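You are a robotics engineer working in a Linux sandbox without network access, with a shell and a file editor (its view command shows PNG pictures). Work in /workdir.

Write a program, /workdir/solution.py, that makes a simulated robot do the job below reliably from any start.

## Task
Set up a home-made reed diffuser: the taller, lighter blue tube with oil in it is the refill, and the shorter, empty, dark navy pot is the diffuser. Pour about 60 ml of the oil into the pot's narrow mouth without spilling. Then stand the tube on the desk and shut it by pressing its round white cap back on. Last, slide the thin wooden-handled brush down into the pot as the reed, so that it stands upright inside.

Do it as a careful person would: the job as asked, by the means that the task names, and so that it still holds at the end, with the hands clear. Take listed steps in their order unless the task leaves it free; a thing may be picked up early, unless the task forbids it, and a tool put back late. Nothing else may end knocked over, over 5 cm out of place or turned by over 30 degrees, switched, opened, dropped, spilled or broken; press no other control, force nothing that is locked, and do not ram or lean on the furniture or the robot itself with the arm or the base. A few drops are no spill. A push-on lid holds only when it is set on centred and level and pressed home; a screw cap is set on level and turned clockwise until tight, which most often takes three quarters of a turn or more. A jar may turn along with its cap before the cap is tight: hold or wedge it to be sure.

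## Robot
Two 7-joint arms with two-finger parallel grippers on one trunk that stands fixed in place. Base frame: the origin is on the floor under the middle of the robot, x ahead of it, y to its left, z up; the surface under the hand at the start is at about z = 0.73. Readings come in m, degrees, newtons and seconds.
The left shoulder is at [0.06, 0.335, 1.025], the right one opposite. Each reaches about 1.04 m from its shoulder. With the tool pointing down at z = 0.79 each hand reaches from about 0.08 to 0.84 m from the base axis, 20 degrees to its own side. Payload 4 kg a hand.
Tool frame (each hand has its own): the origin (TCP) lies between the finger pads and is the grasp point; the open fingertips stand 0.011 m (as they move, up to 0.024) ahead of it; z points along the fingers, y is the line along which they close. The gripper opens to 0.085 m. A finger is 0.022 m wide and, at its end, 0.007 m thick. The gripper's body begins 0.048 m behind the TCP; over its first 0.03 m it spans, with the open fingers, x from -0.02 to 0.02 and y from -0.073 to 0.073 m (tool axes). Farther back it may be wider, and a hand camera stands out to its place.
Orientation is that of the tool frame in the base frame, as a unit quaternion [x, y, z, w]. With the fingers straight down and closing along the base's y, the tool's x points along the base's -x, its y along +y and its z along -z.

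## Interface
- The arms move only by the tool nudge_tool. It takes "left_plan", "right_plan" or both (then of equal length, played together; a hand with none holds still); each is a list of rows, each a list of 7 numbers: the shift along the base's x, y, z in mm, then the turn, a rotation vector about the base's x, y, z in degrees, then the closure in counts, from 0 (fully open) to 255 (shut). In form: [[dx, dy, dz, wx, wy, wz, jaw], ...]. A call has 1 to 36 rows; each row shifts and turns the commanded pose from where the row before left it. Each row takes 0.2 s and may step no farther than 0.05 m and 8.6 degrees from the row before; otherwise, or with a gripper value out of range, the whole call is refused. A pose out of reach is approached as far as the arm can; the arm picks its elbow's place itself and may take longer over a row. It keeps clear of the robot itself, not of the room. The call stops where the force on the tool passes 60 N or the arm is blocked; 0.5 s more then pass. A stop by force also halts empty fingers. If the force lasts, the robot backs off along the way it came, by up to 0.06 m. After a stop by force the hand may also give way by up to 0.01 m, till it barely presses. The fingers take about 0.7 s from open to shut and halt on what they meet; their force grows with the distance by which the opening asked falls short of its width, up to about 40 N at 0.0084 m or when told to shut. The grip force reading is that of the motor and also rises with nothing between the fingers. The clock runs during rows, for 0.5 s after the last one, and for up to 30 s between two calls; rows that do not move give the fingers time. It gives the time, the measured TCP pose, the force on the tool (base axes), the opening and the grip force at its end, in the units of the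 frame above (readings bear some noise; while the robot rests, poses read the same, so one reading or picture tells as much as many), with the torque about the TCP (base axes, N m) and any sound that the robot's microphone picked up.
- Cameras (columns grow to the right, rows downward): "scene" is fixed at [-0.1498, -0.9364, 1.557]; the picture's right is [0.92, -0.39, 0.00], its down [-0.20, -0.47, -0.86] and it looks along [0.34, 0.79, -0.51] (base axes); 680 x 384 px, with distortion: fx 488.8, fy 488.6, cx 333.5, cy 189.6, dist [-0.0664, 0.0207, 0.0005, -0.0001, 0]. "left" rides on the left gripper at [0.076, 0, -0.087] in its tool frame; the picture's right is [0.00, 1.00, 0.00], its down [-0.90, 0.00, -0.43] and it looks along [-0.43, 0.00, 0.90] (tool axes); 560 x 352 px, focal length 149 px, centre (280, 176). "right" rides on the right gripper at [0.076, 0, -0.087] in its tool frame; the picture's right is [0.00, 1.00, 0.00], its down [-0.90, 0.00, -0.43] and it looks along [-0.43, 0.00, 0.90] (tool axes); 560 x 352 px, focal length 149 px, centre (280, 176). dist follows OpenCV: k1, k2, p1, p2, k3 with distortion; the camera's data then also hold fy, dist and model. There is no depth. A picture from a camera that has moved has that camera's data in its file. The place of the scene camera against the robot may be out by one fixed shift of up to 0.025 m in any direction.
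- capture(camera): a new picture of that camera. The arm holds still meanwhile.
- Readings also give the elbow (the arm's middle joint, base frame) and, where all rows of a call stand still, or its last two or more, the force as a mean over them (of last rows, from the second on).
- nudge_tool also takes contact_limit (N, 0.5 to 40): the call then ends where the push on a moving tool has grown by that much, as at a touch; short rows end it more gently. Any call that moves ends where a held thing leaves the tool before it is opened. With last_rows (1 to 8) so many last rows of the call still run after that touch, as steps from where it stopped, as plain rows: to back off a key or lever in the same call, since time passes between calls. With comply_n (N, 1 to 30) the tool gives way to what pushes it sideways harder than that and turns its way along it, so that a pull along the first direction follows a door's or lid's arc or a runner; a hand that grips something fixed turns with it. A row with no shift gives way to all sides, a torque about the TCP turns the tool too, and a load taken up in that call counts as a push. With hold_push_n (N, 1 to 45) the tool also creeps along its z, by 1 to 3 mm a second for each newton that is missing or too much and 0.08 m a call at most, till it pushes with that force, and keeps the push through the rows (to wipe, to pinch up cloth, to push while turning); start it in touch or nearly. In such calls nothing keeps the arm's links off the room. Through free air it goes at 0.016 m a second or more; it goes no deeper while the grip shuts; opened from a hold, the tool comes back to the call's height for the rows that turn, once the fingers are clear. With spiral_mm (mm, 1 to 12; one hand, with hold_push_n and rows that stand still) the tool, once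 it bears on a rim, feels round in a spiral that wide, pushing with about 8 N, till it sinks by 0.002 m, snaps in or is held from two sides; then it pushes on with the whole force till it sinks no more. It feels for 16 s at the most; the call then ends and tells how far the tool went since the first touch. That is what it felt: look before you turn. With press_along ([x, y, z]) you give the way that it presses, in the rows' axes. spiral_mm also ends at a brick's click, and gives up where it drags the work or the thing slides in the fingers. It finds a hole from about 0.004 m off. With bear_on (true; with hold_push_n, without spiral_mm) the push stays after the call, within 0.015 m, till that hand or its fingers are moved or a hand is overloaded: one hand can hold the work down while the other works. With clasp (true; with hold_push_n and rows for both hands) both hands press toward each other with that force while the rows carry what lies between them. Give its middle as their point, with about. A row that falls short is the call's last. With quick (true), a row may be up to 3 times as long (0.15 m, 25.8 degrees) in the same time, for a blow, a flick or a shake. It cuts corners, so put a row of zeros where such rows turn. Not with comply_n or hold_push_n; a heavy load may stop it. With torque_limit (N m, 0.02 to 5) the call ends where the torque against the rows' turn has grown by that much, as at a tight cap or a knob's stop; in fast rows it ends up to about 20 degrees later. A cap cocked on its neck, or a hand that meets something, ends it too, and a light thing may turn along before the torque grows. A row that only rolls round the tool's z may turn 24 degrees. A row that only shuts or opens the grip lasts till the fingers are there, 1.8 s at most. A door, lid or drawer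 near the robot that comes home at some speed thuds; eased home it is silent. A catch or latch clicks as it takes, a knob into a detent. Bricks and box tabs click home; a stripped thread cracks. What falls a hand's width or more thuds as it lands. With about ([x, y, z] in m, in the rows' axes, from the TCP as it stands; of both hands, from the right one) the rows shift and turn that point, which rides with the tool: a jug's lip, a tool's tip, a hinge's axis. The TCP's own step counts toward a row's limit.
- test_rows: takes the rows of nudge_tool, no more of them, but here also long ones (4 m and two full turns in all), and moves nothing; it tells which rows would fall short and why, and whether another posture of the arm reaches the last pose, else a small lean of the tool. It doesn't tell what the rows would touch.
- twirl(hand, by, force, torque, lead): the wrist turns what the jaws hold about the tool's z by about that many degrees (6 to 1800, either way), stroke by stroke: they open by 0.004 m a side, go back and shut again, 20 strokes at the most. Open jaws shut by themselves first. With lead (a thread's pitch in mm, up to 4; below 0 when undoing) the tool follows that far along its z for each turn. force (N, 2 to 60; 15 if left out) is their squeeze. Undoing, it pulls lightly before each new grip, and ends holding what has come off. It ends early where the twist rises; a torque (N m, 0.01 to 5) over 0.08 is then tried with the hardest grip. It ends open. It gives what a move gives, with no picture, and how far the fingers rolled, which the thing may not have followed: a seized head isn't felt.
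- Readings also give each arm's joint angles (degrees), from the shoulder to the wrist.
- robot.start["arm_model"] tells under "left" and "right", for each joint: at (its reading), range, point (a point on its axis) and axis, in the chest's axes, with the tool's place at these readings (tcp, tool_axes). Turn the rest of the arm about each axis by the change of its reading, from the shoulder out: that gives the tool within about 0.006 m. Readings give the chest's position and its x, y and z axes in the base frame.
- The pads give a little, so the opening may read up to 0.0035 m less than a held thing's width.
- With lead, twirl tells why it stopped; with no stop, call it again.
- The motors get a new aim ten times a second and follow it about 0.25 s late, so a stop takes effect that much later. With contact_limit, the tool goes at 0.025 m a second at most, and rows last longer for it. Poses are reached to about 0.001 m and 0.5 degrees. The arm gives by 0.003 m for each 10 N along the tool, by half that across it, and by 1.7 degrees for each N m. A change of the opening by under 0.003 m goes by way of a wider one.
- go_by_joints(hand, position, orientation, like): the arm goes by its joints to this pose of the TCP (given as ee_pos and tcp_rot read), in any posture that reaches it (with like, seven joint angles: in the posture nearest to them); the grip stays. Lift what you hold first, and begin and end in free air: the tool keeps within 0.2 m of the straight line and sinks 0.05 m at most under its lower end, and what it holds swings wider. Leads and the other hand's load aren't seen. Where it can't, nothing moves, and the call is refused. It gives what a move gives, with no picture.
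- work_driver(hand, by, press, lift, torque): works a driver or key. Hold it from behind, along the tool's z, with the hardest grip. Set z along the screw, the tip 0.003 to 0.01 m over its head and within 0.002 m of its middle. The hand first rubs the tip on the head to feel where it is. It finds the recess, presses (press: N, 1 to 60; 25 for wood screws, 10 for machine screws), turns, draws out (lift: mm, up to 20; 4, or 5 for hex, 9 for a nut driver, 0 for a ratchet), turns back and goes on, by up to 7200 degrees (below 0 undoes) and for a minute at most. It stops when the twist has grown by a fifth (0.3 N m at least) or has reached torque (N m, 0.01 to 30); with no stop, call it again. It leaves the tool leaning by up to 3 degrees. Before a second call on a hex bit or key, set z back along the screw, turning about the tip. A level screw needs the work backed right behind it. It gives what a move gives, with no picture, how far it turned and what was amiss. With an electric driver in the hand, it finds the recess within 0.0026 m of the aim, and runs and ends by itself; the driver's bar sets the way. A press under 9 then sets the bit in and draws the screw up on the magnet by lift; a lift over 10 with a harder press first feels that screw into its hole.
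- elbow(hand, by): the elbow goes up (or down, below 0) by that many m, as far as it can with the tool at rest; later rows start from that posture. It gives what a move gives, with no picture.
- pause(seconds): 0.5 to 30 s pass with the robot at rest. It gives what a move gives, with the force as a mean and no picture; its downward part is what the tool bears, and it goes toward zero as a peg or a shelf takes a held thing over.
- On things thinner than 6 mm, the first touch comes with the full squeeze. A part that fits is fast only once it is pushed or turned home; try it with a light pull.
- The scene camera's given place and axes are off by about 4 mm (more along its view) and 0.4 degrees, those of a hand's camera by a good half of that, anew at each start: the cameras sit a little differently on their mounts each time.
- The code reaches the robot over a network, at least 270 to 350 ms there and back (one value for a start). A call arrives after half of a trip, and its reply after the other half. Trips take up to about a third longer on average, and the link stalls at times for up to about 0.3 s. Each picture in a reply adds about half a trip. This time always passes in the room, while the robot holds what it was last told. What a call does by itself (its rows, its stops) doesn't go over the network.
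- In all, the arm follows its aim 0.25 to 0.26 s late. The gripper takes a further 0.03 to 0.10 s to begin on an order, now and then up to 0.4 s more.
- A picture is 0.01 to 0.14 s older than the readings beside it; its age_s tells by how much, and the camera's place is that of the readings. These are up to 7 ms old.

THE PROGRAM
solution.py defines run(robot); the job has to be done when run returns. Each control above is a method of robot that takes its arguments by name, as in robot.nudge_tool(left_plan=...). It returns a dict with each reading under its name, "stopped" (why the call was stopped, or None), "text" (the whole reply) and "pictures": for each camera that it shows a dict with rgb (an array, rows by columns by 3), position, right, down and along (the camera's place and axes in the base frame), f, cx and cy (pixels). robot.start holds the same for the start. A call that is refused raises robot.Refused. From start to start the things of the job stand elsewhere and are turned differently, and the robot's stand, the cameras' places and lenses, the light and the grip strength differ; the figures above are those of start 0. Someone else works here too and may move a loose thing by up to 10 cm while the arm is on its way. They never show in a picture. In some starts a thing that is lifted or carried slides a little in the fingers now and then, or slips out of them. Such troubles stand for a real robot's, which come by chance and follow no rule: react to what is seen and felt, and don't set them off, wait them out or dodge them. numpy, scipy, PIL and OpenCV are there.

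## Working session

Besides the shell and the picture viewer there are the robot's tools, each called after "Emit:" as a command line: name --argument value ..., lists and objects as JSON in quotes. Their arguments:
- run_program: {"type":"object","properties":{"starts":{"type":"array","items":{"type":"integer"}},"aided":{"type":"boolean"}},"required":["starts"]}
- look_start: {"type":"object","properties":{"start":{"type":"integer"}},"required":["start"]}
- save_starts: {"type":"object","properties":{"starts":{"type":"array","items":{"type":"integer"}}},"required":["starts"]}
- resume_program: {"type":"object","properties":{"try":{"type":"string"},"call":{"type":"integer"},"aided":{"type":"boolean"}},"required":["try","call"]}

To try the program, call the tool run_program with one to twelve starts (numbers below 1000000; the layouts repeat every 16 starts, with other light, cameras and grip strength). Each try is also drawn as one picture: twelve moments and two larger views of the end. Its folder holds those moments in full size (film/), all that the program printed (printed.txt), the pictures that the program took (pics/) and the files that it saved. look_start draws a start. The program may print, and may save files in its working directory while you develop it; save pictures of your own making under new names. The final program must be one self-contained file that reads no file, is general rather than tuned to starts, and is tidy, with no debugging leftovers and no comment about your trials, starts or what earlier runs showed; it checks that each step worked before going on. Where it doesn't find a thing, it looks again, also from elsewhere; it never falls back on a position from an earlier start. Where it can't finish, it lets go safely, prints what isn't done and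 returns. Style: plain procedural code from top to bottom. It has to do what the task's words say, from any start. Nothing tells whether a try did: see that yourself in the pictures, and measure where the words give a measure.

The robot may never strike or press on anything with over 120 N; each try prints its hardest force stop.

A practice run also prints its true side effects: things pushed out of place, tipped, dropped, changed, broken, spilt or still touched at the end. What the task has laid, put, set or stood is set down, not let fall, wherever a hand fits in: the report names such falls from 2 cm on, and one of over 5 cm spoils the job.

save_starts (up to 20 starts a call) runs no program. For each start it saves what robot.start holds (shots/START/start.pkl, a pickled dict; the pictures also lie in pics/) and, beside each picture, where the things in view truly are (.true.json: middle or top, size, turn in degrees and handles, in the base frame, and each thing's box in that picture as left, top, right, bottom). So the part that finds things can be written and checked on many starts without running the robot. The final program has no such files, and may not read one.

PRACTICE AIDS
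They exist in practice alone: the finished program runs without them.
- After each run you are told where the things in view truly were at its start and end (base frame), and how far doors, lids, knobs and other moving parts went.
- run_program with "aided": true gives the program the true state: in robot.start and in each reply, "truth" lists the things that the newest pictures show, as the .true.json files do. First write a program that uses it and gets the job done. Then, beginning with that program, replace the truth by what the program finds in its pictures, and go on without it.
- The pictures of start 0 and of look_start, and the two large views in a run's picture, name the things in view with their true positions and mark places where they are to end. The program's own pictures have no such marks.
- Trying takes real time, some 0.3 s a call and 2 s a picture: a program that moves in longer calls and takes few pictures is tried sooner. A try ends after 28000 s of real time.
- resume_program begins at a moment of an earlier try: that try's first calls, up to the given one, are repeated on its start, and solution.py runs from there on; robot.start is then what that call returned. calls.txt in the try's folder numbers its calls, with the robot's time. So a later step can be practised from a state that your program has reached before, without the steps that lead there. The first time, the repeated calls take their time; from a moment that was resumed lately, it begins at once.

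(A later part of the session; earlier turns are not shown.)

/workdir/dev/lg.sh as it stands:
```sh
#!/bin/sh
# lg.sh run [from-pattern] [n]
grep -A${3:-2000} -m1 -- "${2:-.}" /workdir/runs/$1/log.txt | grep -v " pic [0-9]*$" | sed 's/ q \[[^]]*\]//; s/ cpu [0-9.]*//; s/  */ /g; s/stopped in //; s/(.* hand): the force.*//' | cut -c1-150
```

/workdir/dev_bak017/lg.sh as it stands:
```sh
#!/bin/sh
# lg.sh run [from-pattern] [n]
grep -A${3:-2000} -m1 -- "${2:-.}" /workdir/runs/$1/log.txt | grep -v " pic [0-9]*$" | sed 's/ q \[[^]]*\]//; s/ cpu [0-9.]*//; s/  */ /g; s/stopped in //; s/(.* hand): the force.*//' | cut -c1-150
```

```bash
cd /workdir && for s in 12 4 14; do echo "== $s"; grep -B8 -A2 "fell short" runs/019_start$s/log.txt | cut -c1-170 ; done
```

```text
== 12
  c88 t223 nudge l [ 498.1 -134.3  913.3   14.9   89.9] w75.1 F [0.3, -0.8, -0.7] q [53, 52, 18, 51, -14, 79, -54]  
  c89 t225 nudge l [ 497.8 -134.8  912.8   15.1   90. ] w0.0 F [-0.08, 0.02, 0.1] q [53, 52, 18, 50, -14, 79, -54]  
  c90 t228 nudge l [ 497.9 -134.7  904.1   15.1   90. ] w0.0 F [0.4, -0.1, 1.4] q [53, 52, 18, 51, -15, 78, -54]  STOP stopped in row 12 (left hand): the force on the too
  c91 t232 nudge l [ 499.8 -136.3  902.9   14.8   89.8] w0.0 F [-2.69, 2.8, 24.64] q [53, 52, 18, 52, -15, 76, -54] snap 
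  c92 t234 nudge l [ 497.1 -133.5  903.5   15.3   90.1] w0.0 F [1.4, -0.6, 3.6] q [53, 53, 18, 51, -14, 79, -55]  
  c93 t235 nudge l [ 497.  -134.4  921.4   14.8   90.1] w0.0 F [-0.8, -0.2, 0.6] q [53, 52, 18, 49, -14, 81, -55]  
  c94 t238 nudge l [ 496.7 -135.  1075.5   14.8   90.1] w0.0 F [-0.8, 0.1, 0.4] q [48, 58, 17, 5, -16, 117, -60]  
  c95 t239 nudge l [ 496.6 -133.9 1077.2   14.8   90.1] w0.0 F [-0.4, 0.5, -0.1] q [47, 59, 16, 4, -16, 118, -61]  
!!!! While getting clear, the arm fell short of its aim.
  c96 t244 go_by l [ 359.7  169.9 1100.    -0.2   90.1] w0.0 F [0.5, 0.1, 0.4] q [29, 4, 2, 93, 0, 84, -27]  
  pic 32
== 4
  c123 t335 nudge l [ 489.9 -149.3  916.1    0.3   89.7] w75.0 F [-0.4, 0.8, 0.3] q [44, 53, -11, 48, 9, 80, -53]  
  c124 t337 nudge l [ 489.9 -149.3  915.8    0.3   89.7] w0.3 F [0.05, 0.14, 0.04] q [44, 53, -11, 48, 9, 80, -53]  
  c125 t341 nudge l [ 490.3 -149.3  904.     0.3   89.8] w0.3 F [-0.1, 0.3, 0.6] q [44, 54, -11, 49, 9, 78, -53]  STOP stopped in row 14 (left hand): the force on the too
  c126 t344 nudge l [ 492.1 -152.4  903.1    0.2   89.4] w0.3 F [-3.6, 2.78, 24.85] q [44, 53, -11, 49, 9, 77, -52] snap 
  c127 t347 nudge l [ 488.3 -144.9  903.8    0.2   90.1] w0.3 F [0.5, -0.8, 3.2] q [44, 54, -10, 49, 9, 79, -52]  
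  c128 t349 nudge l [ 490.9 -149.7  927.4    0.1   90.3] w0.3 F [-0.7, 0.7, 0.6] q [44, 53, -11, 45, 8, 83, -52]  
  c129 t351 nudge l [ 491.3 -149.3 1066.9   -0.1   90.3] w0.3 F [0.6, 0.0, 0.4] q [47, 60, -9, 4, 8, 116, -48]  
  c130 t353 nudge l [ 489.6 -147.2 1074.6   -0.1   89.8] w0.3 F [-0.5, 0.3, -0.2] q [48, 60, -8, 1, 8, 118, -48]  
!!!! While getting clear, the arm fell short of its aim.
  c131 t358 go_by l [ 360.2  170.2 1100.2   -0.2   89.8] w0.3 F [1.0, 0.0, 0.3] q [24, 4, -4, 93, 0, 83, -28]  
  pic 48
== 14
     load brush [-41.2   0.4  38.7] pitch 110.0 slid 6.0 tilt -94.4 at [333.9  49.5 832.2] TRUE [0.335, 0.05, 0.834] tilt 5
  c143 t354 nudge l [311.1  35.6 882.4  30.1  15.6] w39.3 F [0.02, 0.17, -0.1] q [93, 55, 4, 107, 55, 82, -163]  
  c144 t356 nudge l [264.8   8.8 897.5  30.   15.2] w39.3 F [-0.5, 0.9, 0.1] q [92, 55, -6, 101, 53, 93, -164]  
  c145 t358 nudge l [265.    8.9 897.4  30.   15.2] w84.6 F [-0.09, 0.0, 0.14] q [92, 55, -6, 101, 53, 93, -164]  
  pic 48
  c147 t361 nudge l [218.4 -16.6 911.5  30.   15.2] w84.6 F [-0.1, 0.4, -0.3] q [92, 57, -15, 94, 53, 104, -165]  
  c148 t363 nudge l [ 219.   -17.7 1059.8   30.1   15.3] w84.6 F [0.8, -0.6, -0.9] q [88, 42, -21, 90, 55, 117, -151]  
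  c149 t364 nudge l [ 219.   -17.6 1059.3   30.    15. ] w84.6 F [0.4, 0.0, 1.0] q [88, 42, -21, 91, 55, 117, -151]  
!!!! While getting clear, the arm fell short of its aim.
```

```bash
cd /workdir && grep -E "load tube|OIL|!!!!|NOFIT|STOP|top pot" runs/019_start13/log.txt | sed 's/ q \[[^]]*\]//; s/  */ /g' | cut -c1-150 | head -90
```

```text
 load tube [ 54.3 -0.7 -32. ] pitch 30.0 slid 1.6 tilt -0.0 at [393. 43.8 866.4] TRUE [0.393, 0.043, 0.797] tilt 0
 OIL tube 152.17094116638674
 load tube [ 36.8 -0.6 -21.3] pitch 30.1 slid 20.5 tilt 0.0 at [394.5 44.2 891.1] TRUE [0.394, 0.044, 0.822] tilt 0
!!!! While pouring the oil and standing the tube on the desk, the tube has slipped in the fingers.
 load tube [ 36.7 -0.6 -21.2] pitch 30.1 slid 20.6 tilt 0.0 at [394.5 44.2 891. ] TRUE [0.394, 0.044, 0.822] tilt 0
 c26 t69 nudge l [393.5 60. 824.7 44.9 30. ] w48.7 F [0.3, 0.3, 0.7] STOP stopped in row 10 (left hand): the force on the tool changed by as much as w
 load tube [ 35.9 -0.5 -20.8] pitch 30.1 slid 21.5 tilt -0.1 at [393.1 60.3 866.2] TRUE [0.393, 0.06, 0.798] tilt 0
 load tube [ 55.5 -0.4 -32.2] pitch 29.8 slid 0.6 tilt -0.1 at [392.3 60.7 866.3] TRUE [0.392, 0.06, 0.798] tilt 0
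 load tube [ 55.2 -0.6 -32.2] pitch 29.8 slid 0.9 tilt 0.0 at [392.9 61.5 914. ] TRUE [0.393, 0.061, 0.845] tilt 0
 load tube [ 55.4 -0.6 -32.5] pitch 29.8 slid 0.8 tilt 0.2 at [398.2 116.5 912.9] TRUE [0.398, 0.116, 0.844] tilt 0
 c55 t141 nudge l [402.6 165.9 848. 72.5 29.9] w49.6 F [0.5, 0.5, 0.7] STOP stopped in row 10 (left hand): the force on the tool changed by as much as
!!!! While pouring the oil and standing the tube on the desk, a move was stopped in row 10 (left hand): the force on the tool changed by as much as wa
 load tube [ 16.3 -0.3 -10.1] pitch 28.5 slid 45.1 tilt 1.5 at [402. 165.4 867.1] TRUE [0.403, 0.165, 0.798] tilt 0
 c59 t147 nudge l [402.4 166.4 848.8 72.7 28.5] w48.1 F [0.5, 0.4, -0.1] STOP stopped in row 7 (left hand): the force on the tool changed by as much a
 load tube [16. -0.3 -9.6] pitch 28.6 slid 45.7 tilt -0.1 at [401.9 165.7 867.4] TRUE [0.402, 0.167, 0.798] tilt 1
 load tube [ 54.2 -0.2 -32.3] pitch 30.0 slid 1.7 tilt -0.1 at [401.3 170.1 866.5] TRUE [0.401, 0.17, 0.798] tilt 0
 load tube [ 25.8 -0.5 -17.7] pitch 29.5 slid 31.9 tilt 0.6 at [400.5 168.7 882. ] TRUE [0.401, 0.169, 0.813] tilt 0
!!!! While pouring the oil and standing the tube on the desk, the tube has slipped in the fingers.
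 load tube [ 25.7 -0.6 -17.7] pitch 29.5 slid 32.0 tilt 0.6 at [400.4 168.7 881.9] TRUE [0.401, 0.169, 0.813] tilt 0
 c90 t220 nudge l [396.1 61.6 835.5 60.2 29.5] w48.1 F [-1.0, 0.4, -0.8] STOP stopped in row 11 (left hand): the force on the tool changed by as much 
 load tube [ 25.8 -0.6 -18. ] pitch 29.7 slid 31.8 tilt -0.2 at [394.1 59.4 866.8] TRUE [0.395, 0.06, 0.798] tilt 1
 load tube [ 54.1 -0.5 -31.8] pitch 30.2 slid 1.4 tilt -0.2 at [394.2 62.1 866.4] TRUE [0.394, 0.061, 0.797] tilt 0
 load tube [ 32.7 -0.6 -14.3] pitch 30.3 slid 27.7 tilt -0.3 at [396.8 65.9 885.1] TRUE [0.397, 0.065, 0.816] tilt 0
!!!! While pouring the oil and standing the tube on the desk, the tube has slipped in the fingers.
 load tube [ 32.7 -0.6 -14.3] pitch 30.3 slid 27.8 tilt -0.3 at [396.7 65.9 885. ] TRUE [0.397, 0.065, 0.816] tilt 0
 c121 t291 nudge l [389.8 56.7 830.7 45.1 30. ] w47.6 F [-0.7, -0.9, 1.4] STOP stopped in row 10 (left hand): the force on the tool changed by as much
 load tube [ 32.9 -0.6 -14.5] pitch 30.3 slid 27.5 tilt -0.3 at [392.1 59.9 866.5] TRUE [0.392, 0.059, 0.798] tilt 0
 load tube [ 55.8 -0.7 -32.8] pitch 30.2 slid 0.3 tilt -0.1 at [392.2 59.5 866.4] TRUE [0.393, 0.059, 0.797] tilt 0
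 load tube [ 55.6 -0.4 -32.5] pitch 30.1 slid 0.6 tilt -0.0 at [391.7 60.3 912.7] TRUE [0.392, 0.06, 0.844] tilt 0
 load tube [ 55.7 -0.3 -33. ] pitch 30.0 slid 0.3 tilt 0.1 at [397.4 117.4 913. ] TRUE [0.398, 0.117, 0.844] tilt 0
 load tube [ 55.8 -0.6 -32.6] pitch 30.2 slid 0.4 tilt 0.1 at [402.1 175.8 912.6] TRUE [0.402, 0.176, 0.844] tilt 0
 load tube [ 55.8 -0.4 -33. ] pitch 30.1 slid 0.2 tilt -0.3 at [409.2 232.4 911.8] TRUE [0.409, 0.233, 0.843] tilt 0
 load tube [ 56. -0.3 -32.5] pitch 30.3 slid 0.5 tilt 26.1 at [407.7 258.4 907.6] TRUE [0.408, 0.228, 0.846] tilt 26
 top pot [409.5 336.8 841. ] TRUE [0.41, 0.336, 0.785] tilt 0
 load tube [ 55.9 0.1 -33.2] pitch 30.5 slid 0.6 tilt 34.3 at [409.1 313.3 903. ] TRUE [0.409, 0.274, 0.846] tilt 35
 load tube [ 55.9 -0.3 -32.9] pitch 30.6 slid 0.2 tilt 58.0 at [409.5 321.1 884.1] TRUE [0.409, 0.262, 0.848] tilt 59
 top pot [409.9 337.3 841.2] TRUE [0.41, 0.336, 0.785] tilt 0
 load tube [ 56. -0.2 -32.4] pitch 30.5 slid 0.6 tilt 66.9 at [409.7 323.6 881.3] TRUE [0.41, 0.26, 0.855] tilt 67
 top pot [409.8 337.4 840.8] TRUE [0.41, 0.336, 0.785] tilt 0
 load tube [ 53.9 -0.4 -35.5] pitch 34.5 slid 3.3 tilt 67.3 at [410.1 323.4 882.9] TRUE [0.411, 0.259, 0.857] tilt 68
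 top pot [409.8 337.6 840.8] TRUE [0.41, 0.336, 0.785] tilt 0
 load tube [ 52.5 -0.3 -37.1] pitch 37.0 slid 5.5 tilt 69.2 at [410.1 325.5 882.2] TRUE [0.41, 0.261, 0.858] tilt 70
 top pot [409.9 337.7 840.7] TRUE [0.41, 0.336, 0.785] tilt 0
 top pot [409.9 337.1 841.3] TRUE [0.41, 0.336, 0.785] tilt 0
 OIL pot 50.2430877985387
 load tube [ 52. -0.1 -37.2] pitch 36.5 slid 5.8 tilt 0.5 at [411.4 237.1 912.2] TRUE [0.412, 0.237, 0.843] tilt 0
 OIL tube 104.99923848475275
 load tube [ 51.9 -0.1 -37.1] pitch 36.5 slid 5.9 tilt 0.5 at [408. 233.3 912.5] TRUE [0.408, 0.233, 0.844] tilt 1
 load tube [ 52.4 -0.2 -37. ] pitch 36.5 slid 5.4 tilt 26.3 at [406.7 260.5 907.3] TRUE [0.407, 0.23, 0.845] tilt 26
 top pot [409.5 337. 841. ] TRUE [0.41, 0.336, 0.785] tilt 0
 load tube [ 52. -0. -37.4] pitch 36.8 slid 6.0 tilt 33.9 at [411. 313. 903.] TRUE [0.411, 0.274, 0.846] tilt 34
 load tube [ 52.2 -0.6 -36.5] pitch 37.0 slid 5.2 tilt 59.4 at [409.3 321. 884.6] TRUE [0.41, 0.261, 0.85] tilt 60
 top pot [409.8 337.6 841. ] TRUE [0.41, 0.336, 0.785] tilt 0
 load tube [ 52.3 -0.4 -37.2] pitch 37.0 slid 5.7 tilt 68.8 at [409.1 324.5 879.7] TRUE [0.409, 0.26, 0.855] tilt 69
 top pot [409.9 337.6 840.8] TRUE [0.41, 0.336, 0.785] tilt 0
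 load tube [ 52.6 -0. -37.4] pitch 37.0 slid 5.6 tilt 72.8 at [409.7 326.6 880. ] TRUE [0.41, 0.26, 0.86] tilt 73
 top pot [410. 338.1 840.7] TRUE [0.41, 0.336, 0.785] tilt 0
 load tube [ 52.4 -0.5 -37.2] pitch 37.1 slid 5.6 tilt 73.6 at [410.2 327.7 879.3] TRUE [0.41, 0.261, 0.861] tilt 74
 top pot [409.8 338. 840.3] TRUE [0.41, 0.336, 0.785] tilt 0
 top pot [409.6 337.2 841.1] TRUE [0.41, 0.336, 0.785] tilt 0
 OIL pot 68.88736299451662
 load tube [ 49.4 -0.8 -38.1] pitch 38.7 slid 8.4 tilt -1.9 at [410.8 235.5 909.4] TRUE [0.411, 0.238, 0.841] tilt 2
 OIL tube 85.44366627591594
 load tube [ 49.4 -0.6 -38.3] pitch 38.6 slid 8.5 tilt 0.1 at [405. 176.9 911.7] TRUE [0.405, 0.176, 0.843] tilt 0
 load tube [ 49.8 -0.3 -38. ] pitch 38.7 slid 8.0 tilt -0.1 at [399.1 116.6 911.9] TRUE [0.399, 0.116, 0.843] tilt 0
 load tube [ 49.4 -0.4 -38.1] pitch 38.8 slid 8.3 tilt -0.2 at [392. 59.1 912.8] TRUE [0.392, 0.058, 0.844] tilt 0
 c203 t506 nudge l [391.9 57.6 803.8 45. 38.5] w47.9 F [-0.6, -0.5, 0.6] STOP stopped in row 11 (left hand): the force on the tool changed by as much 
 load tube [ 49.8 -0.7 -38.1] pitch 38.7 slid 8.1 tilt -0.2 at [392.2 58.9 866.5] TRUE [0.392, 0.058, 0.798] tilt 0
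 NOFIT cap [-1. -1. 3.7] pitch 89.6 slid 3.0 tilt 0.5 at [468.1 52.9 922.8] TRUE [0.468, 0.054, 0.913] tilt 17
!!!! While capping the tube, the cap has slipped in the fingers.
 NOFIT cap [-1. -1. 3.7] pitch 89.6 slid 3.0 tilt 0.5 at [468.1 52.9 922.8] TRUE [0.468, 0.054, 0.913] tilt 17
 c236 t592 nudge l [ 347.5 -100.6 749.9 180. 89.4] w56.1 F [-0.6, 0.0, 1.3] STOP stopped in row 13 (left hand): the force on the tool changed by as mu
 NOFIT cap [-1. -1. 3.7] pitch 89.6 slid 3.0 tilt -0.2 at [ 348.4 -101.6 746.2] TRUE [0.355, -0.101, 0.767] tilt 138
!!!! While capping the tube, the cap is not where it was.
!!!! While capping the tube, the cap is not where it was.
!!!! While capping the tube, the cap is not where it was.
```

```bash
cd /workdir && for s in 14 4 7; do echo == $s; grep -E "load tube|OIL" runs/019_start$s/log.txt | sed 's/ q \[[^]]*\]//; s/  */ /g; s/at \[.*\] tilt/TRUE/' | cut -c1-150 ; done
```

```text
== 14
 load tube [ 54.6 0.8 -30.6] pitch 30.0 slid 0.0 tilt 0.0 TRUE 0
 OIL tube 152.0478032990685
 load tube [ 40.9 0.9 -23.5] pitch 29.8 slid 15.4 tilt 0.2 TRUE 0
 load tube [ 41.1 0.8 -23. ] pitch 29.8 slid 15.5 tilt 0.1 TRUE 0
 load tube [ 41.3 0.6 -23.1] pitch 29.8 slid 15.3 tilt 0.0 TRUE 0
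 load tube [ 40.8 0.9 -23. ] pitch 29.9 slid 15.7 tilt -0.2 TRUE 0
 load tube [ 41.1 0.5 -22.5] pitch 30.1 slid 15.8 tilt 0.1 TRUE 1
 load tube [ 40.9 0.4 -22.6] pitch 29.9 slid 15.8 tilt 26.4 TRUE 26
 load tube [ 40.6 0.6 -22.5] pitch 30.2 slid 16.1 tilt 34.1 TRUE 34
 load tube [ 41. 0.4 -22.4] pitch 30.0 slid 15.9 tilt 58.4 TRUE 58
 load tube [ 41.2 0.5 -22.3] pitch 29.8 slid 15.8 tilt 67.5 TRUE 67
 load tube [ 41.1 0.3 -22.2] pitch 29.8 slid 15.9 tilt 71.0 TRUE 71
 load tube [ 41.2 0.6 -22.6] pitch 30.0 slid 15.5 tilt 71.6 TRUE 72
 OIL pot 52.30409059279294
 load tube [ 40. 0.1 -24.2] pitch 32.0 slid 15.9 tilt -2.1 TRUE 2
 OIL tube 95.54023606523046
 load tube [ 40.2 0.6 -24.8] pitch 31.5 slid 15.5 tilt 0.3 TRUE 0
 load tube [ 40.2 0.5 -24.1] pitch 31.8 slid 15.8 tilt -0.1 TRUE 0
 load tube [ 39.9 0.5 -25.1] pitch 31.7 slid 15.6 tilt -0.0 TRUE 0
 load tube [ 39.8 0.7 -24.7] pitch 31.8 slid 15.9 tilt 0.0 TRUE 0
 load tube [ 39.9 0.6 -24.9] pitch 31.4 slid 15.7 tilt 0.3 TRUE 0
== 4
 load tube [ 50.4 0.8 -28. ] pitch 30.0 slid 0.1 tilt -0.1 TRUE 0
 OIL tube 152.26367913746614
 load tube [ 45.8 0.6 -27.4] pitch 30.6 slid 4.7 tilt -0.7 TRUE 1
 load tube [ 45.6 0.6 -27.3] pitch 30.6 slid 4.8 tilt -0.0 TRUE 0
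 load tube [ 45.8 0.9 -27.1] pitch 30.9 slid 4.7 tilt -0.1 TRUE 0
 load tube [ 46. 0.7 -27.3] pitch 30.6 slid 4.4 tilt 0.2 TRUE 0
 load tube [ 45.8 1.2 -27. ] pitch 30.5 slid 4.7 tilt 0.2 TRUE 0
 load tube [ 45.7 1.3 -27.2] pitch 30.7 slid 4.7 tilt -0.2 TRUE 0
 load tube [ 46.1 1. -27.4] pitch 30.7 slid 4.3 tilt 26.1 TRUE 26
 load tube [ 46.5 1.2 -26.6] pitch 30.8 slid 4.2 tilt 34.0 TRUE 34
 load tube [ 46.4 1.2 -27.6] pitch 30.9 slid 4.0 tilt 58.0 TRUE 58
 load tube [ 43.6 1. -30.6] pitch 36.0 slid 7.2 tilt 62.2 TRUE 63
 load tube [ 41.5 1.2 -33.2] pitch 39.6 slid 10.2 tilt 67.3 TRUE 67
 load tube [ 41.5 1.1 -33.4] pitch 39.3 slid 10.3 tilt 72.0 TRUE 72
 OIL pot 55.48757625507472
 load tube [ 40.7 1.2 -32.7] pitch 39.2 slid 10.7 tilt 0.2 TRUE 0
 OIL tube 96.58051962500826
 load tube [ 40.9 0.9 -32.4] pitch 39.0 slid 10.4 tilt 0.4 TRUE 0
 load tube [ 40.6 1.4 -33. ] pitch 39.2 slid 10.9 tilt 25.7 TRUE 25
 load tube [ 40.9 1.5 -32.7] pitch 39.0 slid 10.6 tilt 34.7 TRUE 34
 load tube [ 41.3 1.3 -33.2] pitch 39.6 slid 10.4 tilt 58.7 TRUE 59
 load tube [ 41.5 1.2 -33.2] pitch 39.2 slid 10.2 tilt 67.4 TRUE 67
 load tube [ 41.4 1.3 -33.3] pitch 39.5 slid 10.3 tilt 71.9 TRUE 72
 load tube [ 41.2 1. -33.4] pitch 39.6 slid 10.6 tilt 72.9 TRUE 73
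 OIL pot 59.78680300619601
 load tube [ 40.3 1.4 -32.9] pitch 39.2 slid 11.2 tilt 0.3 TRUE 0
 OIL tube 91.81689411017265
 load tube [ 40.9 1. -32.9] pitch 39.5 slid 10.6 tilt -0.1 TRUE 0
 load tube [ 41.2 1.4 -33.1] pitch 39.5 slid 10.5 tilt 0.0 TRUE 0
 load tube [ 40.6 0.9 -32.8] pitch 39.5 slid 10.8 tilt -0.1 TRUE 0
 load tube [ 40.3 1. -33. ] pitch 39.4 slid 11.2 tilt -0.1 TRUE 0
 load tube [ 40.3 1. -32.9] pitch 39.6 slid 11.2 tilt 0.1 TRUE 0
 load tube [ 40.3 0.8 -33.4] pitch 39.8 slid 11.4 tilt -0.3 TRUE 0
 load tube [ 40.4 0.6 -33.3] pitch 39.5 slid 11.2 tilt -0.0 TRUE 0
== 7
 load tube [ 52.9 -0.7 -29.6] pitch 29.9 slid 0.4 tilt 0.1 TRUE 0
 OIL tube 152.16885688907277
 load tube [ 52.8 -0.8 -29.8] pitch 29.7 slid 0.3 tilt 0.2 TRUE 0
 load tube [ 45.5 -0.7 -29. ] pitch 30.8 slid 7.3 tilt -1.0 TRUE 1
 load tube [ 45.3 -1.1 -28.2] pitch 30.9 slid 7.7 tilt 26.1 TRUE 26
 load tube [ 45.8 -0.8 -28.8] pitch 30.9 slid 7.0 tilt 34.3 TRUE 34
 load tube [ 45.9 -1.1 -28.4] pitch 31.3 slid 7.1 tilt 57.7 TRUE 58
 load tube [ 45.8 -0.9 -27.8] pitch 31.1 slid 7.2 tilt 67.2 TRUE 68
 load tube [ 46.2 -0.9 -28.1] pitch 30.9 slid 6.8 tilt 71.4 TRUE 72
 load tube [ 46. -0.7 -28.2] pitch 31.0 slid 7.0 tilt 71.7 TRUE 72
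 OIL pot 55.57993795779368
 load tube [ 45.7 -0.7 -28.7] pitch 30.8 slid 7.1 tilt -0.0 TRUE 0
 OIL tube 96.70218625901542
 load tube [ 45.6 -0.7 -28.7] pitch 30.8 slid 7.2 tilt -0.0 TRUE 0
 load tube [ 45.4 -0.8 -28.7] pitch 30.9 slid 7.4 tilt 26.2 TRUE 26
 load tube [ 45.6 -0.7 -28. ] pitch 30.9 slid 7.4 tilt 34.4 TRUE 35
 load tube [ 45.9 -0.9 -27.9] pitch 30.9 slid 7.1 tilt 58.8 TRUE 59
 load tube [ 45.9 -0.7 -28.1] pitch 31.1 slid 7.1 tilt 68.0 TRUE 68
 load tube [ 45.9 -1. -27.8] pitch 31.1 slid 7.2 tilt 71.7 TRUE 72
 load tube [ 46.2 -0.9 -27.9] pitch 31.2 slid 6.9 tilt 72.6 TRUE 73
 OIL pot 61.834963559858195
 load tube [ 45.5 -0.9 -28.7] pitch 30.7 slid 7.3 tilt 0.3 TRUE 0
 OIL tube 90.24303741148572
 load tube [ 45.7 -1.4 -29. ] pitch 30.4 slid 7.2 tilt 0.4 TRUE 0
 load tube [ 45.7 -0.8 -28.8] pitch 30.8 slid 7.2 tilt 0.0 TRUE 0
```

```bash
cd /workdir && grep -n "WAY" runs/019_start13/log.txt | cut -c1-150 | tail -12; dev/lg.sh 019_start13 "c220 " 42
```

```text
185:  WAY 1.22 (room 0.20) left [ 100.9   35.3   39.9   83.2   34.3   90.8 -113.9] {'heading': 45.0, 'toward': 90.0} cpu 1.2
186:  WAY 1.31 (room 0.21) left [  92.4   44.5   42.6   67.3   26.1  103.2 -112. ] {'heading': 60.0, 'toward': 82.5} cpu 1.2
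240:  WAY 1.07 (room 0.05) left [ 101.1   35.3   39.9   83.1   34.2   91.  -114. ] {'heading': 45.0, 'toward': 90.0} cpu 1.2
241:  WAY 1.17 (room 0.06) left [  92.6   44.6   42.6   67.2   26.   103.4 -112.1] {'heading': 60.0, 'toward': 82.5} cpu 1.2
437:  WAY 0.54 (room 0.18) left [ 48.6  30.2 -15.2  57.    7.6  93.6 118.7] {'heading': -180, 'pitch': 90} cpu 0.4
438:  WAY 0.56 (room 0.18) left [ 48.9  30.2 -14.6  57.    7.3  93.6 -61.1] {'heading': 0, 'pitch': 90} cpu 0.4
497:  WAY 3.27 (room 2.57) right [ 17.7  45.9  -4.8  27.2   3.6 106.9  -5. ] {'heading': 15, 'pitch': 90} cpu 0.5
498:  WAY 3.30 (room 2.60) right [ 18.4  45.8  -1.9  27.3   1.4 106.9 -19.3] {'heading': 0, 'pitch': 90} cpu 0.5
529:  WAY 3.29 (room 2.60) right [ 18.4  45.4  -1.9  28.    1.4 106.5 -19.4] {'heading': 0, 'pitch': 90} cpu 0.5
530:  WAY 3.38 (room 2.69) right [ 17.7  45.5  -4.9  28.    3.6 106.6  -5.1] {'heading': 15, 'pitch': 90} cpu 0.5
561:  WAY 3.84 (room 3.13) right [ 21.1  46.6  11.9  25.6  -9.1 108.2 104.3] {'heading': 120, 'pitch': 90} cpu 0.4
562:  WAY 3.85 (room 3.18) right [ 18.3  46.8  -0.6  25.2   0.4 108.  131.5] {'heading': 150, 'pitch': 90} cpu 0.4
 c220 t550 nudge l [ 348.5 -102.3 1100.1 179.9 90.1] w75.1 F [-0.14, 0.18, 0.03] 
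 c221 t553 nudge l [ 347.1 -102.9 926.9 179.9 90.1] w75.1 F [-0.4, 0.0, 0.0] 
 search cap [ 350. -102.] [] 0.98 TRUE [0.35, -0.1, 0.741] tilt 0
 c223 t560 nudge l [ 350.4 -101.8 807.9 179.9 90.1] w75.1 F [-1.0, -0.1, 0.0] 
 search cap [ 349. -105.] [] 0.92 TRUE [0.35, -0.1, 0.741] tilt 0
 fit109 pic84 [ 0.4 -4.1 1.5 0. ] sup 0.89
 top cap [ 348.6 -100.9 753.5] TRUE [0.35, -0.1, 0.741] tilt 0
 c225 t564 nudge l [ 348.3 -101.7 754.6 179.9 90.1] w75.1 F [-0.1, 0.1, 0.6] 
 c226 t566 nudge l [ 348.5 -101.6 754.9 179.9 90.1] w55.6 F [-0.12, -0.1, -0.05] 
 c227 t567 nudge l [ 349.8 -101.4 785.5 179.9 90.1] w55.6 F [-0.5, 0.1, 0.4] 
 fit110 pic85 [-0.9 1.7 -2.3 0.5] sup 0.90
 load cap [-1. -1. 3.7] pitch 89.6 slid 3.0 tilt 0.5 at [ 350.8 -102.4 781.8] TRUE [0.351, -0.102, 0.772] tilt 0
 c229 t570 nudge l [348.1 -98.9 924.6 179.9 90.1] w55.6 F [-0.4, -0.2, -0.7] 
 c230 t573 nudge l [467.1 53.9 926.5 179.9 90.1] w55.6 F [-0.3, -0.5, -0.6] 
 fit111 pic86 [ 9.5 -0. 8.7 5.5] sup 0.57
 NOFIT cap [-1. -1. 3.7] pitch 89.6 slid 3.0 tilt 0.5 at [468.1 52.9 922.8] TRUE [0.468, 0.054, 0.913] tilt 17
!!!! While capping the tube, the cap has slipped in the fingers.
 fit112 pic87 [ 4.7 0.1 -4.7 -1.3] sup 0.54
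 NOFIT cap [-1. -1. 3.7] pitch 89.6 slid 3.0 tilt 0.5 at [468.1 52.9 922.8] TRUE [0.468, 0.054, 0.913] tilt 17
 c233 t576 nudge l [465.7 54.6 929.2 179.9 90.1] w55.6 F [-1.2, -0.8, -0.3] 
 c234 t580 nudge l [348.8 -99.9 930.6 179.9 90.1] w55.6 F [0.2, -0.1, 0.1] 
 c235 t588 nudge l [ 349.4 -100.4 769. 179.9 89.7] w56.1 F [0.2, -0.2, -0.3] 
 c236 t592 nudge l [ 347.5 -100.6 749.9 180. 89.4] w56.1 F [-0.6, 0.0, 1.3] STOP row 13 
 fit113 pic88 [-3.1 -0.3 14.5 1.3] sup 0.58
 NOFIT cap [-1. -1. 3.7] pitch 89.6 slid 3.0 tilt -0.2 at [ 348.4 -101.6 746.2] TRUE [0.355, -0.101, 0.767] tilt 138
 c238 t594 nudge l [ 347.8 -100.6 749.9 180. 89.4] w75.6 F [-0.02, -0.14, -0.13] 
 c239 t596 nudge l [ 348.4 -100.2 803.8 180. 89.4] w75.6 F [-0.1, 0.6, 0.3] 
 c240 t600 nudge l [ 347. -99.4 1100. 179.9 89.4] w75.6 F [0.4, 0.5, -0.7] 
 c241 t602 nudge l [ 347.2 -99.3 1099.9 180. 89.4] w85.1 F [-0.22, -0.14, 0.07] 
 c242 t610 go_by l [ 360.3 170.6 1099.9 -0.2 90. ] w85.1 F [0.0, 0.0, 0.2] 
 c244 t615 go_by r [ 359.8 -170.1 1100.2 0.1 89.8] w85.3 F [-0.5, 0.4, -0.2] 
 c246 t618 go_by r [ 540.2 -300.2 1099.7 -0.2 90. ] w85.3 F [-0.3, -0.2, 0.3] 
 c248 t621 go_by l [ 540.4 300.6 1100.1 -0.1 90.1] w85.1 F [-0.3, -0.9, 0.7] 
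```

```bash
cd /workdir && cat dev/ov.py; ls runs/019_start13 | head -30; ls runs/019_start13/film; dev/lg.sh 018_start9 "top cap" 32
```

```text
import sys,pickle; sys.path.insert(0,'dev')
from sol import *
np.set_printoptions(precision=1,suppress=True,linewidth=200)
def lp(run,n):
    r=pickle.load(open(f'runs/{run}/{n if isinstance(n,str) else "s%d"%n}.pkl','rb'));h=r['hand'];d=r['now']
    p=prepare(r['pictures'][h],np.array(d[h+'_ee_pos']),Rotation.from_quat(d[h+'_tcp_rot']).as_matrix());p.raw=r['pictures'][h]['rgb'];p.T={t['name']:t for t in r.get('truth') or [] if 'centre' in t};p.now=d;p.hand=h;return p
def tile(p,uv,label,size=380,half=None):
    c=(uv.min(0)+uv.max(0))/2;h=half or int(max(np.ptp(uv,axis=0).max()*.8,40));k=size/(2*h)
    M=np.array([[k,0,size/2-k*c[0]],[0,k,size/2-k*c[1]]]);im=cv2.warpAffine((255*(p.raw[...,::-1]/255)**.7).astype(np.uint8),M,(size,size),flags=cv2.INTER_CUBIC)
    for u in uv: cv2.circle(im,tuple(np.round(M@[*u,1]).astype(int)),1,(0,0,255),-1)
    cv2.putText(im,label,(3,14),0,.5,(0,200,0),2);return im
def sheet(T,cols=4):
    T=T+[T[0]*0]*(-len(T)%cols);cv2.imwrite('dev/v.png',np.vstack([np.hstack(T[i:i+cols]) for i in range(0,len(T),cols)]))
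def drawn(p,o,origin,axes,v): return project(p,origin+(v[:3]+o[0]@Rotation.from_rotvec([0,v[3],0],degrees=True).as_matrix().T)@axes.T)
if __name__=='__main__':
    T=[]
    for a in sys.argv[1:]:
        if '_' in a: run=a;F=pickle.load(open(f'runs/{run}/fits.pkl','rb'));continue
        if a[0]=='p': T.append(tile(lp(run,int(a[1:])),np.array([[280.,190]]),f'{run} {a}',half=110));continue
        n,o,origin,axes,lee,(v,s)=F[int(a)];p=lp(run,n);T.append(tile(p,drawn(p,o,origin,axes,v),f'{run} fit{a} pic{n} {s:.2f}'))
    sheet(T)
calls.txt
film
film.png
fits.pkl
log.txt
pics
printed.txt
s1.pkl
s10.pkl
s100.pkl
s101.pkl
s102.pkl
s103.pkl
s104.pkl
s105.pkl
s106.pkl
s107.pkl
s108.pkl
s109.pkl
s11.pkl
s12.pkl
s13.pkl
s14.pkl
s15.pkl
s16.pkl
s17.pkl
s18.pkl
s19.pkl
s2.pkl
s20.pkl
00_0s.png
01_33s.png
02_69s.png
03_96s.png
04_128s.png
05_167s.png
06_228s.png
07_286s.png
08_369s.png
09_463s.png
10_610s.png
11_752s.png
 top cap [ 398.7 -200.7 748.8] TRUE [0.4, -0.2, 0.741] tilt 0
 c68 t183 nudge r [ 397.9 -201.7 753.9 0.1 89.9] w75.7 F [-0.7, -0.7, -0.4] 
 c69 t185 nudge r [ 398.1 -201.6 754.2 0.1 89.9] w55.6 F [0.04, -0.07, -0.24] 
 fit34 pic26 [-0.7 -1.7 -0.8 0.7] sup 0.82
 load cap [-0.1 0.8 6.2] pitch 89.2 slid 2.0 tilt 0.7 at [ 398. -202.4 748. ] TRUE [0.4, -0.202, 0.741] tilt 0
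 c71 t187 nudge r [ 399. -200.9 786. 0.1 89.9] w55.6 F [-0.4, -0.2, 0.6] 
 fit35 pic27 [-0.3 0.2 -0.4 -0.5] sup 0.94
 load cap [-0.4 0.6 6.5] pitch 89.7 slid 2.2 tilt 0.2 at [ 398.6 -201.5 779.5] TRUE [0.401, -0.201, 0.773] tilt 0
 c73 t190 nudge r [ 398.7 -199.4 925.8 0.1 89.8] w55.6 F [0.4, -0.7, 0.3] 
 c74 t193 nudge r [377.4 -38.5 924.9 0.1 89.9] w55.6 F [-0.7, -0.7, 0.4] 
 fit36 pic28 [ 1.1 2.2 -10.1 -12.8] sup 0.62
 load cap [ 0.7 -1.6 16.7] pitch 102.5 slid 11.3 tilt -12.7 at [378.1 -37. 908.2] TRUE [0.379, -0.039, 0.911] tilt 39
 fit37 pic28 [-4.8 -2.2 -2.6 0. ] sup 0.94
 top tube [447.7 -40.2 862.4] TRUE [0.449, -0.04, 0.797] tilt 0
 c76 t196 nudge r [449.4 -42.8 913.5 -0. 102.9] w55.6 F [0.1, -0.3, 0.0] 
 fit38 pic29 [ 5.3 -1.2 4.9 -2.6] sup 0.64
!!!! While capping the tube, the cap has slid too far in the fingers.
 fit39 pic30 [-3.2 -1. -2.6 1.7] sup 0.60
 load cap [ 2.4 0.6 14.1] pitch 103.4 slid 9.1 tilt -0.5 at [448.6 -43.4 899.2] TRUE [0.448, -0.043, 0.9] tilt 26
 c79 t199 nudge r [449.1 -41.6 934.7 0.1 102.7] w55.6 F [0.1, 0.1, 0.6] 
 c80 t204 nudge r [ 399.1 -199.7 788.5 -0.1 103.3] w55.6 F [-0.4, -0.2, -0.9] 
 c81 t208 nudge r [ 398.6 -200.5 763.7 -0.1 103.3] w55.6 F [-0.5, -0.6, 0.5] STOP row 15 
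 c82 t210 nudge r [ 400. -200.6 763.7 -0.1 103.3] w75.1 F [0.05, -0.09, 0.08] 
 c83 t213 nudge r [ 412.2 -200.4 817.9 -0.1 103.3] w75.1 F [-0.2, -0.4, 0.7] 
 c84 t216 nudge r [ 410.8 -200.3 1099.1 -0.1 103.2] w75.1 F [0.2, 0.1, 0.4] 
 c85 t218 nudge r [ 410.8 -200.3 1098.8 0. 103.3] w85.1 F [0.02, 0.0, 0.1] 
 c86 t220 go_by r [ 359.8 -169.7 1099.8 0.2 90. ] w85.1 F [0.1, 0.0, 0.8] 
```

```bash
cd /workdir && python dev/ov.py 019_start13 p85 p86 p88 p93 018_start9 p27 p28 p29 p30 && echo ok
```

```text
ok
```

View /workdir/dev/v.png

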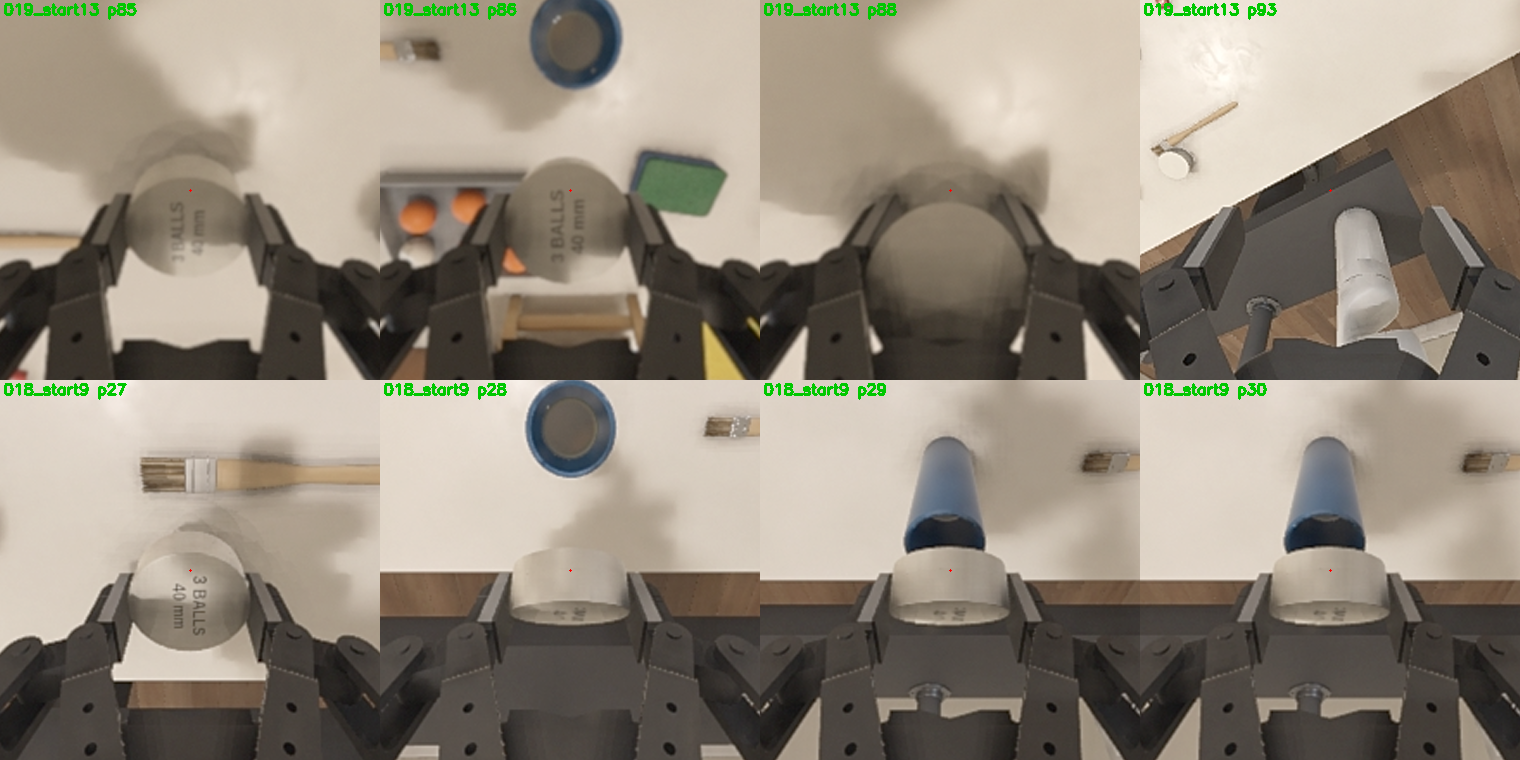

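```bash
cd /workdir && grep "search cap" runs/019_start13/log.txt; grep -h "search cap" runs/019_start{12,9,1,4,7,10,14}/log.txt | awk '{print $(NF-6)}' | tr '\n' ' '; echo; dev/lg.sh 019_start10 "snap" 200 | grep -vE "go_by|search|test_rows" | head -90
```

```text
     search cap [ 348.5 -102.5] [] 0.98 
     search cap [ 348.5 -102.5] [] 0.97 
     search cap [ 349.  -101.5] [] 0.97 
     search cap [ 349.5 -102.5] [] 0.97 
     search cap [ 349.5 -102. ] [] 0.98 
     search cap [ 348.  -102.5] [] 0.96 
     search cap [ 350. -102.] [] 0.98 TRUE [0.35, -0.1, 0.741] tilt 0
     search cap [ 349. -105.] [] 0.92 TRUE [0.35, -0.1, 0.741] tilt 0
     search cap [ 635.  -137.5] [] 0.46 
     search cap [ 629.5 -134. ] [] 0.54 
     search cap [ 647.  -134.5] [] 0.71 TRUE [0.363, -0.101, 0.741] tilt 180
     search cap [370.  -99.5] [] 0.44 
     search cap [ 628. -134.] [] 0.50 
     search cap [ 644.5 -129. ] [] 0.67 TRUE [0.363, -0.101, 0.741] tilt 180
     search cap [ 366.5 -102. ] [] 0.49 
     search cap [ 634.5 -137.5] [] 0.52 
     search cap [649.  -93.5] [] 0.59 TRUE [0.363, -0.101, 0.741] tilt 180
0.98 0.98 1.00 1.00 0.98 0.98 1.00 0.78 0.98 0.96 1.00 0.77 0.95 0.96 1.00 0.89 0.97 0.96 1.00 0.79 0.92 0.96 0.99 0.93 0.93 0.92 0.95 0.83 
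 c90 t233 nudge l [397.5 -36.8 904.2 180. 90. ] w0.0 F [-0.1, 1.1, -0.6] snap STOP row 14 
 c91 t236 nudge l [399.1 -39.5 904.2 179.9 90.2] w0.0 F [-3.5, 2.77, 26.19] 
 c92 t238 nudge l [397.7 -32.4 912.9 179.9 90.2] w0.0 F [0.1, 0.6, -0.5] 
 c93 t240 nudge l [397.7 -35.8 930.6 179.9 90.2] w0.0 F [0.7, -1.1, -0.2] 
 c94 t243 nudge l [ 398.5 -36.6 1099.5 179.9 90.2] w0.0 F [0.2, -0.2, 0.3] 
 c95 t245 nudge l [ 398.5 -36.6 1099.9 179.9 90.1] w85.2 F [-0.1, 0.11, -0.17] 
 WAY 2.24 (room 0.91) right [ 8.8 8. -16.1 89.1 11.3 87.5 64.6] {'heading': 0.0, 'grip': [100]}
 WAY 2.42 (room 1.25) right [22.2 9.4 -6. 88.1 14.2 89.7 61.2] {'heading': 0.0, 'grip': [105]}
 c107 t279 nudge r [ 397.3 -242.6 1100.3 90.1 100.1] w39.0 F [-0.09, -0.04, -0.04] 
 c108 t281 nudge r [ 397.2 -242.5 923.8 90.2 100. ] w39.0 F [0.4, -0.2, 0.8] 
 c110 t288 nudge r [ 396.9 -245.2 811.3 90.2 100. ] w39.0 F [0.3, 0.8, -0.9] 
 c112 t292 nudge r [ 399.7 -254.2 766.7 89.6 100. ] w39.0 F [-0.3, 0.8, -0.1] 
 c113 t296 nudge r [ 399.9 -254.4 754.2 89.6 100. ] w39.0 F [-0.1, 0.3, 0.5] STOP row 13 
 c114 t297 nudge r [ 399.1 -254.3 756.4 89.6 100. ] w39.0 F [0.1, -0.1, 0.3] 
 c115 t299 nudge r [ 399.1 -254.3 756.4 89.6 100. ] w16.5 F [-0.08, -0.05, -0.15] 
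 c116 t301 nudge r [ 399. -254.3 785.3 89.6 99.9] w16.5 F [-0.1, 0.9, 0.0] 
 ferrule -2.0 sup 1.70
 load brush [-41.8 0.2 29.1] pitch 100.0 slid 2.0 tilt -0.1 at [ 398.9 -300.5 763.8] TRUE [0.398, -0.299, 0.763] tilt 89
 c118 t304 nudge r [ 396.7 -245.7 924.2 89.6 100. ] w16.5 F [0.2, 0.1, 0.4] 
 c119 t308 nudge r [267.5 160.2 924.5 0.5 90.1] w16.5 F [0.6, 0.1, -0.3] 
 ferrule 0.0 sup 1.62
 load brush [-41.8 0.2 29.1] pitch 100.0 slid 2.0 tilt -9.9 at [225.7 159.5 895.5] TRUE [0.227, 0.16, 0.897] tilt 80
 fit44 pic39 [-3.7 3.6 -1.5 0. ] sup 0.50
!!!! While standing the brush in the pot, the pot is not where it was.
 ferrule -0.5 sup 1.63
 load brush [-42.3 0.2 29.2] pitch 100.0 slid 2.5 tilt -9.9 at [225.2 159.5 895.4] TRUE [0.227, 0.16, 0.897] tilt 80
 c122 t313 nudge r [ 267.4 159.9 1052.3 0.5 90.1] w16.5 F [0.0, -1.0, 0.5] 
 c123 t319 nudge r [ 398.3 -252.6 1052.9 89.3 99.8] w16.5 F [0.0, -0.3, 0.6] 
 c124 t327 nudge r [ 399.5 -251.8 910.4 89.3 99.8] w16.5 F [0.2, -0.6, -0.1] 
 c125 t335 nudge r [ 398.9 -251.6 768.8 89.3 99.8] w16.5 F [0.6, -1.1, -0.5] 
 c126 t338 nudge r [ 398.2 -252.2 755.8 89.3 99.8] w16.5 F [-0.1, 0.7, 0.2] STOP row 11 
 ferrule 1.0 sup 1.52
 load brush [-41.3 0.2 29. ] pitch 100.0 slid 1.5 tilt -0.2 at [ 397.8 -297.8 734.3] TRUE [0.398, -0.297, 0.735] tilt 90
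 c128 t340 nudge r [ 398.3 -252.2 755.8 89.3 99.8] w39.4 F [0.08, -0.03, -0.34] 
 c129 t342 nudge r [ 398.8 -242.7 810.4 89.3 99.8] w39.4 F [0.2, 0.4, -0.5] 
 c130 t346 nudge r [ 397.2 -242.9 1098.3 89.3 99.8] w39.4 F [0.0, 0.0, 0.1] 
 c131 t348 nudge r [ 397.4 -242.8 1098. 89.3 99.8] w85.3 F [-0.01, 0.16, -0.03] 
 WAY 2.20 (room 0.87) right [ 8.4 8.6 -17.1 88.4 11.5 87.9 62.6] {'heading': 0.0, 'grip': [100]}
 WAY 2.38 (room 1.21) right [ 11.6 10.9 -19.4 86.9 16.3 90.9 57. ] {'heading': 0.0, 'grip': [105]}
 c143 t378 nudge r [ 399. -239.6 1100.1 88.8 100. ] w39.8 F [-0.21, 0.04, -0.07] 
 c144 t381 nudge r [ 398.1 -239.9 924.3 88.8 100. ] w39.8 F [0.3, 0.2, -0.1] 
 c146 t388 nudge r [ 400.6 -242.5 810.7 88.8 100. ] w39.8 F [-0.1, 0.4, -0.5] 
 c148 t391 nudge r [ 400.9 -252.2 767.4 88.8 100. ] w39.8 F [-0.6, -0.3, 0.5] 
 c149 t395 nudge r [ 400.2 -252.6 754.2 88.8 100. ] w39.8 F [0.3, 0.1, 0.9] STOP row 14 
 c150 t396 nudge r [ 400.8 -251.3 756.2 88.8 100. ] w39.8 F [-0.6, -0.4, 0.4] 
 c151 t398 nudge r [ 400.9 -251.3 756.2 88.8 100. ] w16.7 F [-0.14, 0.24, -0.26] 
 c152 t400 nudge r [ 401.7 -252.3 786.5 88.8 99.9] w16.7 F [0.4, 0.0, 0.3] 
 ferrule -2.0 sup 1.67
 load brush [-41.8 0. 28.9] pitch 100.0 slid 2.0 tilt -0.1 at [ 400.8 -298.5 765.2] TRUE [0.4, -0.298, 0.764] tilt 89
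 c154 t403 nudge r [ 399.9 -242.2 923.7 88.8 100. ] w16.7 F [-0.3, 0.3, -0.4] 
 c155 t407 nudge r [264.8 161.6 924.5 0.3 90.1] w16.7 F [0.2, -0.2, -0.6] 
 ferrule 0.5 sup 1.63
 load brush [-41.3 0. 28.8] pitch 100.0 slid 1.5 tilt -9.9 at [223.4 161.3 895.8] TRUE [0.223, 0.162, 0.895] tilt 80
 fit45 pic49 [-3. 3.2 -1.9 0. ] sup 0.51
!!!! While standing the brush in the pot, the pot is not where it was.
 ferrule 0.0 sup 1.68
 load brush [-41.3 0. 28.8] pitch 100.0 slid 1.5 tilt -9.9 at [223.4 161.3 895.8] TRUE [0.223, 0.162, 0.895] tilt 80
 c158 t412 nudge r [ 265.6 161.4 1053.1 0.3 90.1] w16.7 F [0.2, -0.3, 0.2] 
 c159 t418 nudge r [ 401.3 -249.2 1050.2 88.5 100.1] w16.7 F [0.2, -0.7, -0.8] 
 c160 t426 nudge r [ 401.2 -250.2 909.3 88.5 100.1] w16.7 F [0.0, -0.4, -1.3] 
 c161 t434 nudge r [ 401. -249.4 767.8 88.5 100.1] w16.7 F [0.4, 0.0, -0.2] 
 c162 t437 nudge r [ 401.1 -248.8 756. 88.5 100.1] w16.7 F [-0.5, 0.0, 0.4] STOP row 10 
 ferrule -1.0 sup 1.83
 load brush [-42.3 0. 29. ] pitch 100.0 slid 2.5 tilt 0.2 at [ 400. -295.6 734.9] TRUE [0.399, -0.295, 0.734] tilt 90
 c164 t439 nudge r [ 401.1 -248.9 756. 88.5 100.1] w39.4 F [-0.23, -0.07, 0.21] 
 c165 t441 nudge r [ 402. -239.1 810.4 88.5 100.1] w39.4 F [0.5, 0.4, 0.1] 
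 c166 t445 nudge r [ 401.7 -239.9 1099.7 88.5 100. ] w39.4 F [-0.9, -0.2, -0.5] 
 c167 t447 nudge r [ 401.7 -239.8 1100. 88.5 100.1] w85.3 F [0.09, 0.04, 0.02] 
 WAY 2.16 (room 0.84) right [ 7.6 9.3 -18.3 87.7 11.7 88.3 61.1] {'heading': 0.0, 'grip': [100]}
 WAY 2.34 (room 1.18) right [ 11.9 11.6 -19.3 86.1 16.3 91.3 55.9] {'heading': 0.0, 'grip': [105]}
 c179 t476 nudge r [ 401.6 -237.9 1099.8 87.7 99.7] w39.5 F [-0.21, -0.1, 0.15] 
 c180 t478 nudge r [ 401.3 -237.8 925.4 87.6 99.9] w39.5 F [0.7, -0.2, -0.4] 
 c182 t485 nudge r [ 401.8 -239.7 809.2 87.6 99.9] w39.5 F [0.0, -1.0, 0.3] 
 c184 t489 nudge r [ 404.2 -248.4 768. 87.1 99.9] w39.5 F [0.2, -0.3, 0.1] 
 c185 t493 nudge r [ 404. -249.9 754.1 87.1 99.9] w39.5 F [0.1, 0.0, 0.6] STOP row 13 
 c186 t494 nudge r [ 403.5 -248.8 756.7 87.1 99.7] w39.5 F [-0.9, -0.5, 0.1] 
 c187 t496 nudge r [ 403.4 -248.9 756.6 87.1 99.9] w17.0 F [-0.25, 0.03, 0.13] 
 c188 t498 nudge r [ 403.2 -249. 786.2 87.1 99.7] w2.7 F [-0.2, -0.1, 0.6] 
!!!! While standing the brush in the pot, the brush is not in the fingers.
 c189 t500 nudge r [ 403.3 -249. 786. 87.1 99.9] w38.5 F [-0.24, 0.23, -0.03] 
 c190 t502 nudge r [ 404.7 -240.1 840.9 87.2 99.8] w38.5 F [-0.1, -0.4, -0.1] 
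 c191 t505 nudge r [ 404.1 -239.9 1100.1 87.2 99.8] w38.5 F [-0.4, 0.4, -0.5] 
 c192 t507 nudge r [ 404.4 -240. 1099.5 87.1 99.9] w85.0 F [-0.06, 0.24, 0.15] 
 WAY 2.28 (room 0.95) right [18.9 6.3 -6.4 90.7 9.7 87.4 63.5] {'heading': 0.0, 'grip': [100]}
 WAY 2.44 (room 0.42) left [ 63.4 46.3 24.3 28.3 -24.5 99.3 -142.7] {'heading': 45.0, 'grip': [100]}
 c204 t537 nudge r [ 383.6 -234.8 1100.2 89.4 100.1] w39.1 F [0.14, -0.16, 0.16] 
 c205 t539 nudge r [ 382.9 -234.5 923.9 89.4 100.1] w39.1 F [-0.1, 0.3, 0.1] 
 c207 t546 nudge r [ 385.2 -238.8 810.7 89.4 100.1] w39.1 F [-0.4, -0.3, 0.1] 
 c209 t550 nudge r [ 385.2 -247.4 767.7 89. 99.9] w39.1 F [-0.8, 0.1, -0.3] 
 c210 t554 nudge r [ 386.1 -246.5 754.4 88.4 100.1] w39.1 F [0.2, 0.2, 0.3] STOP row 13 
```

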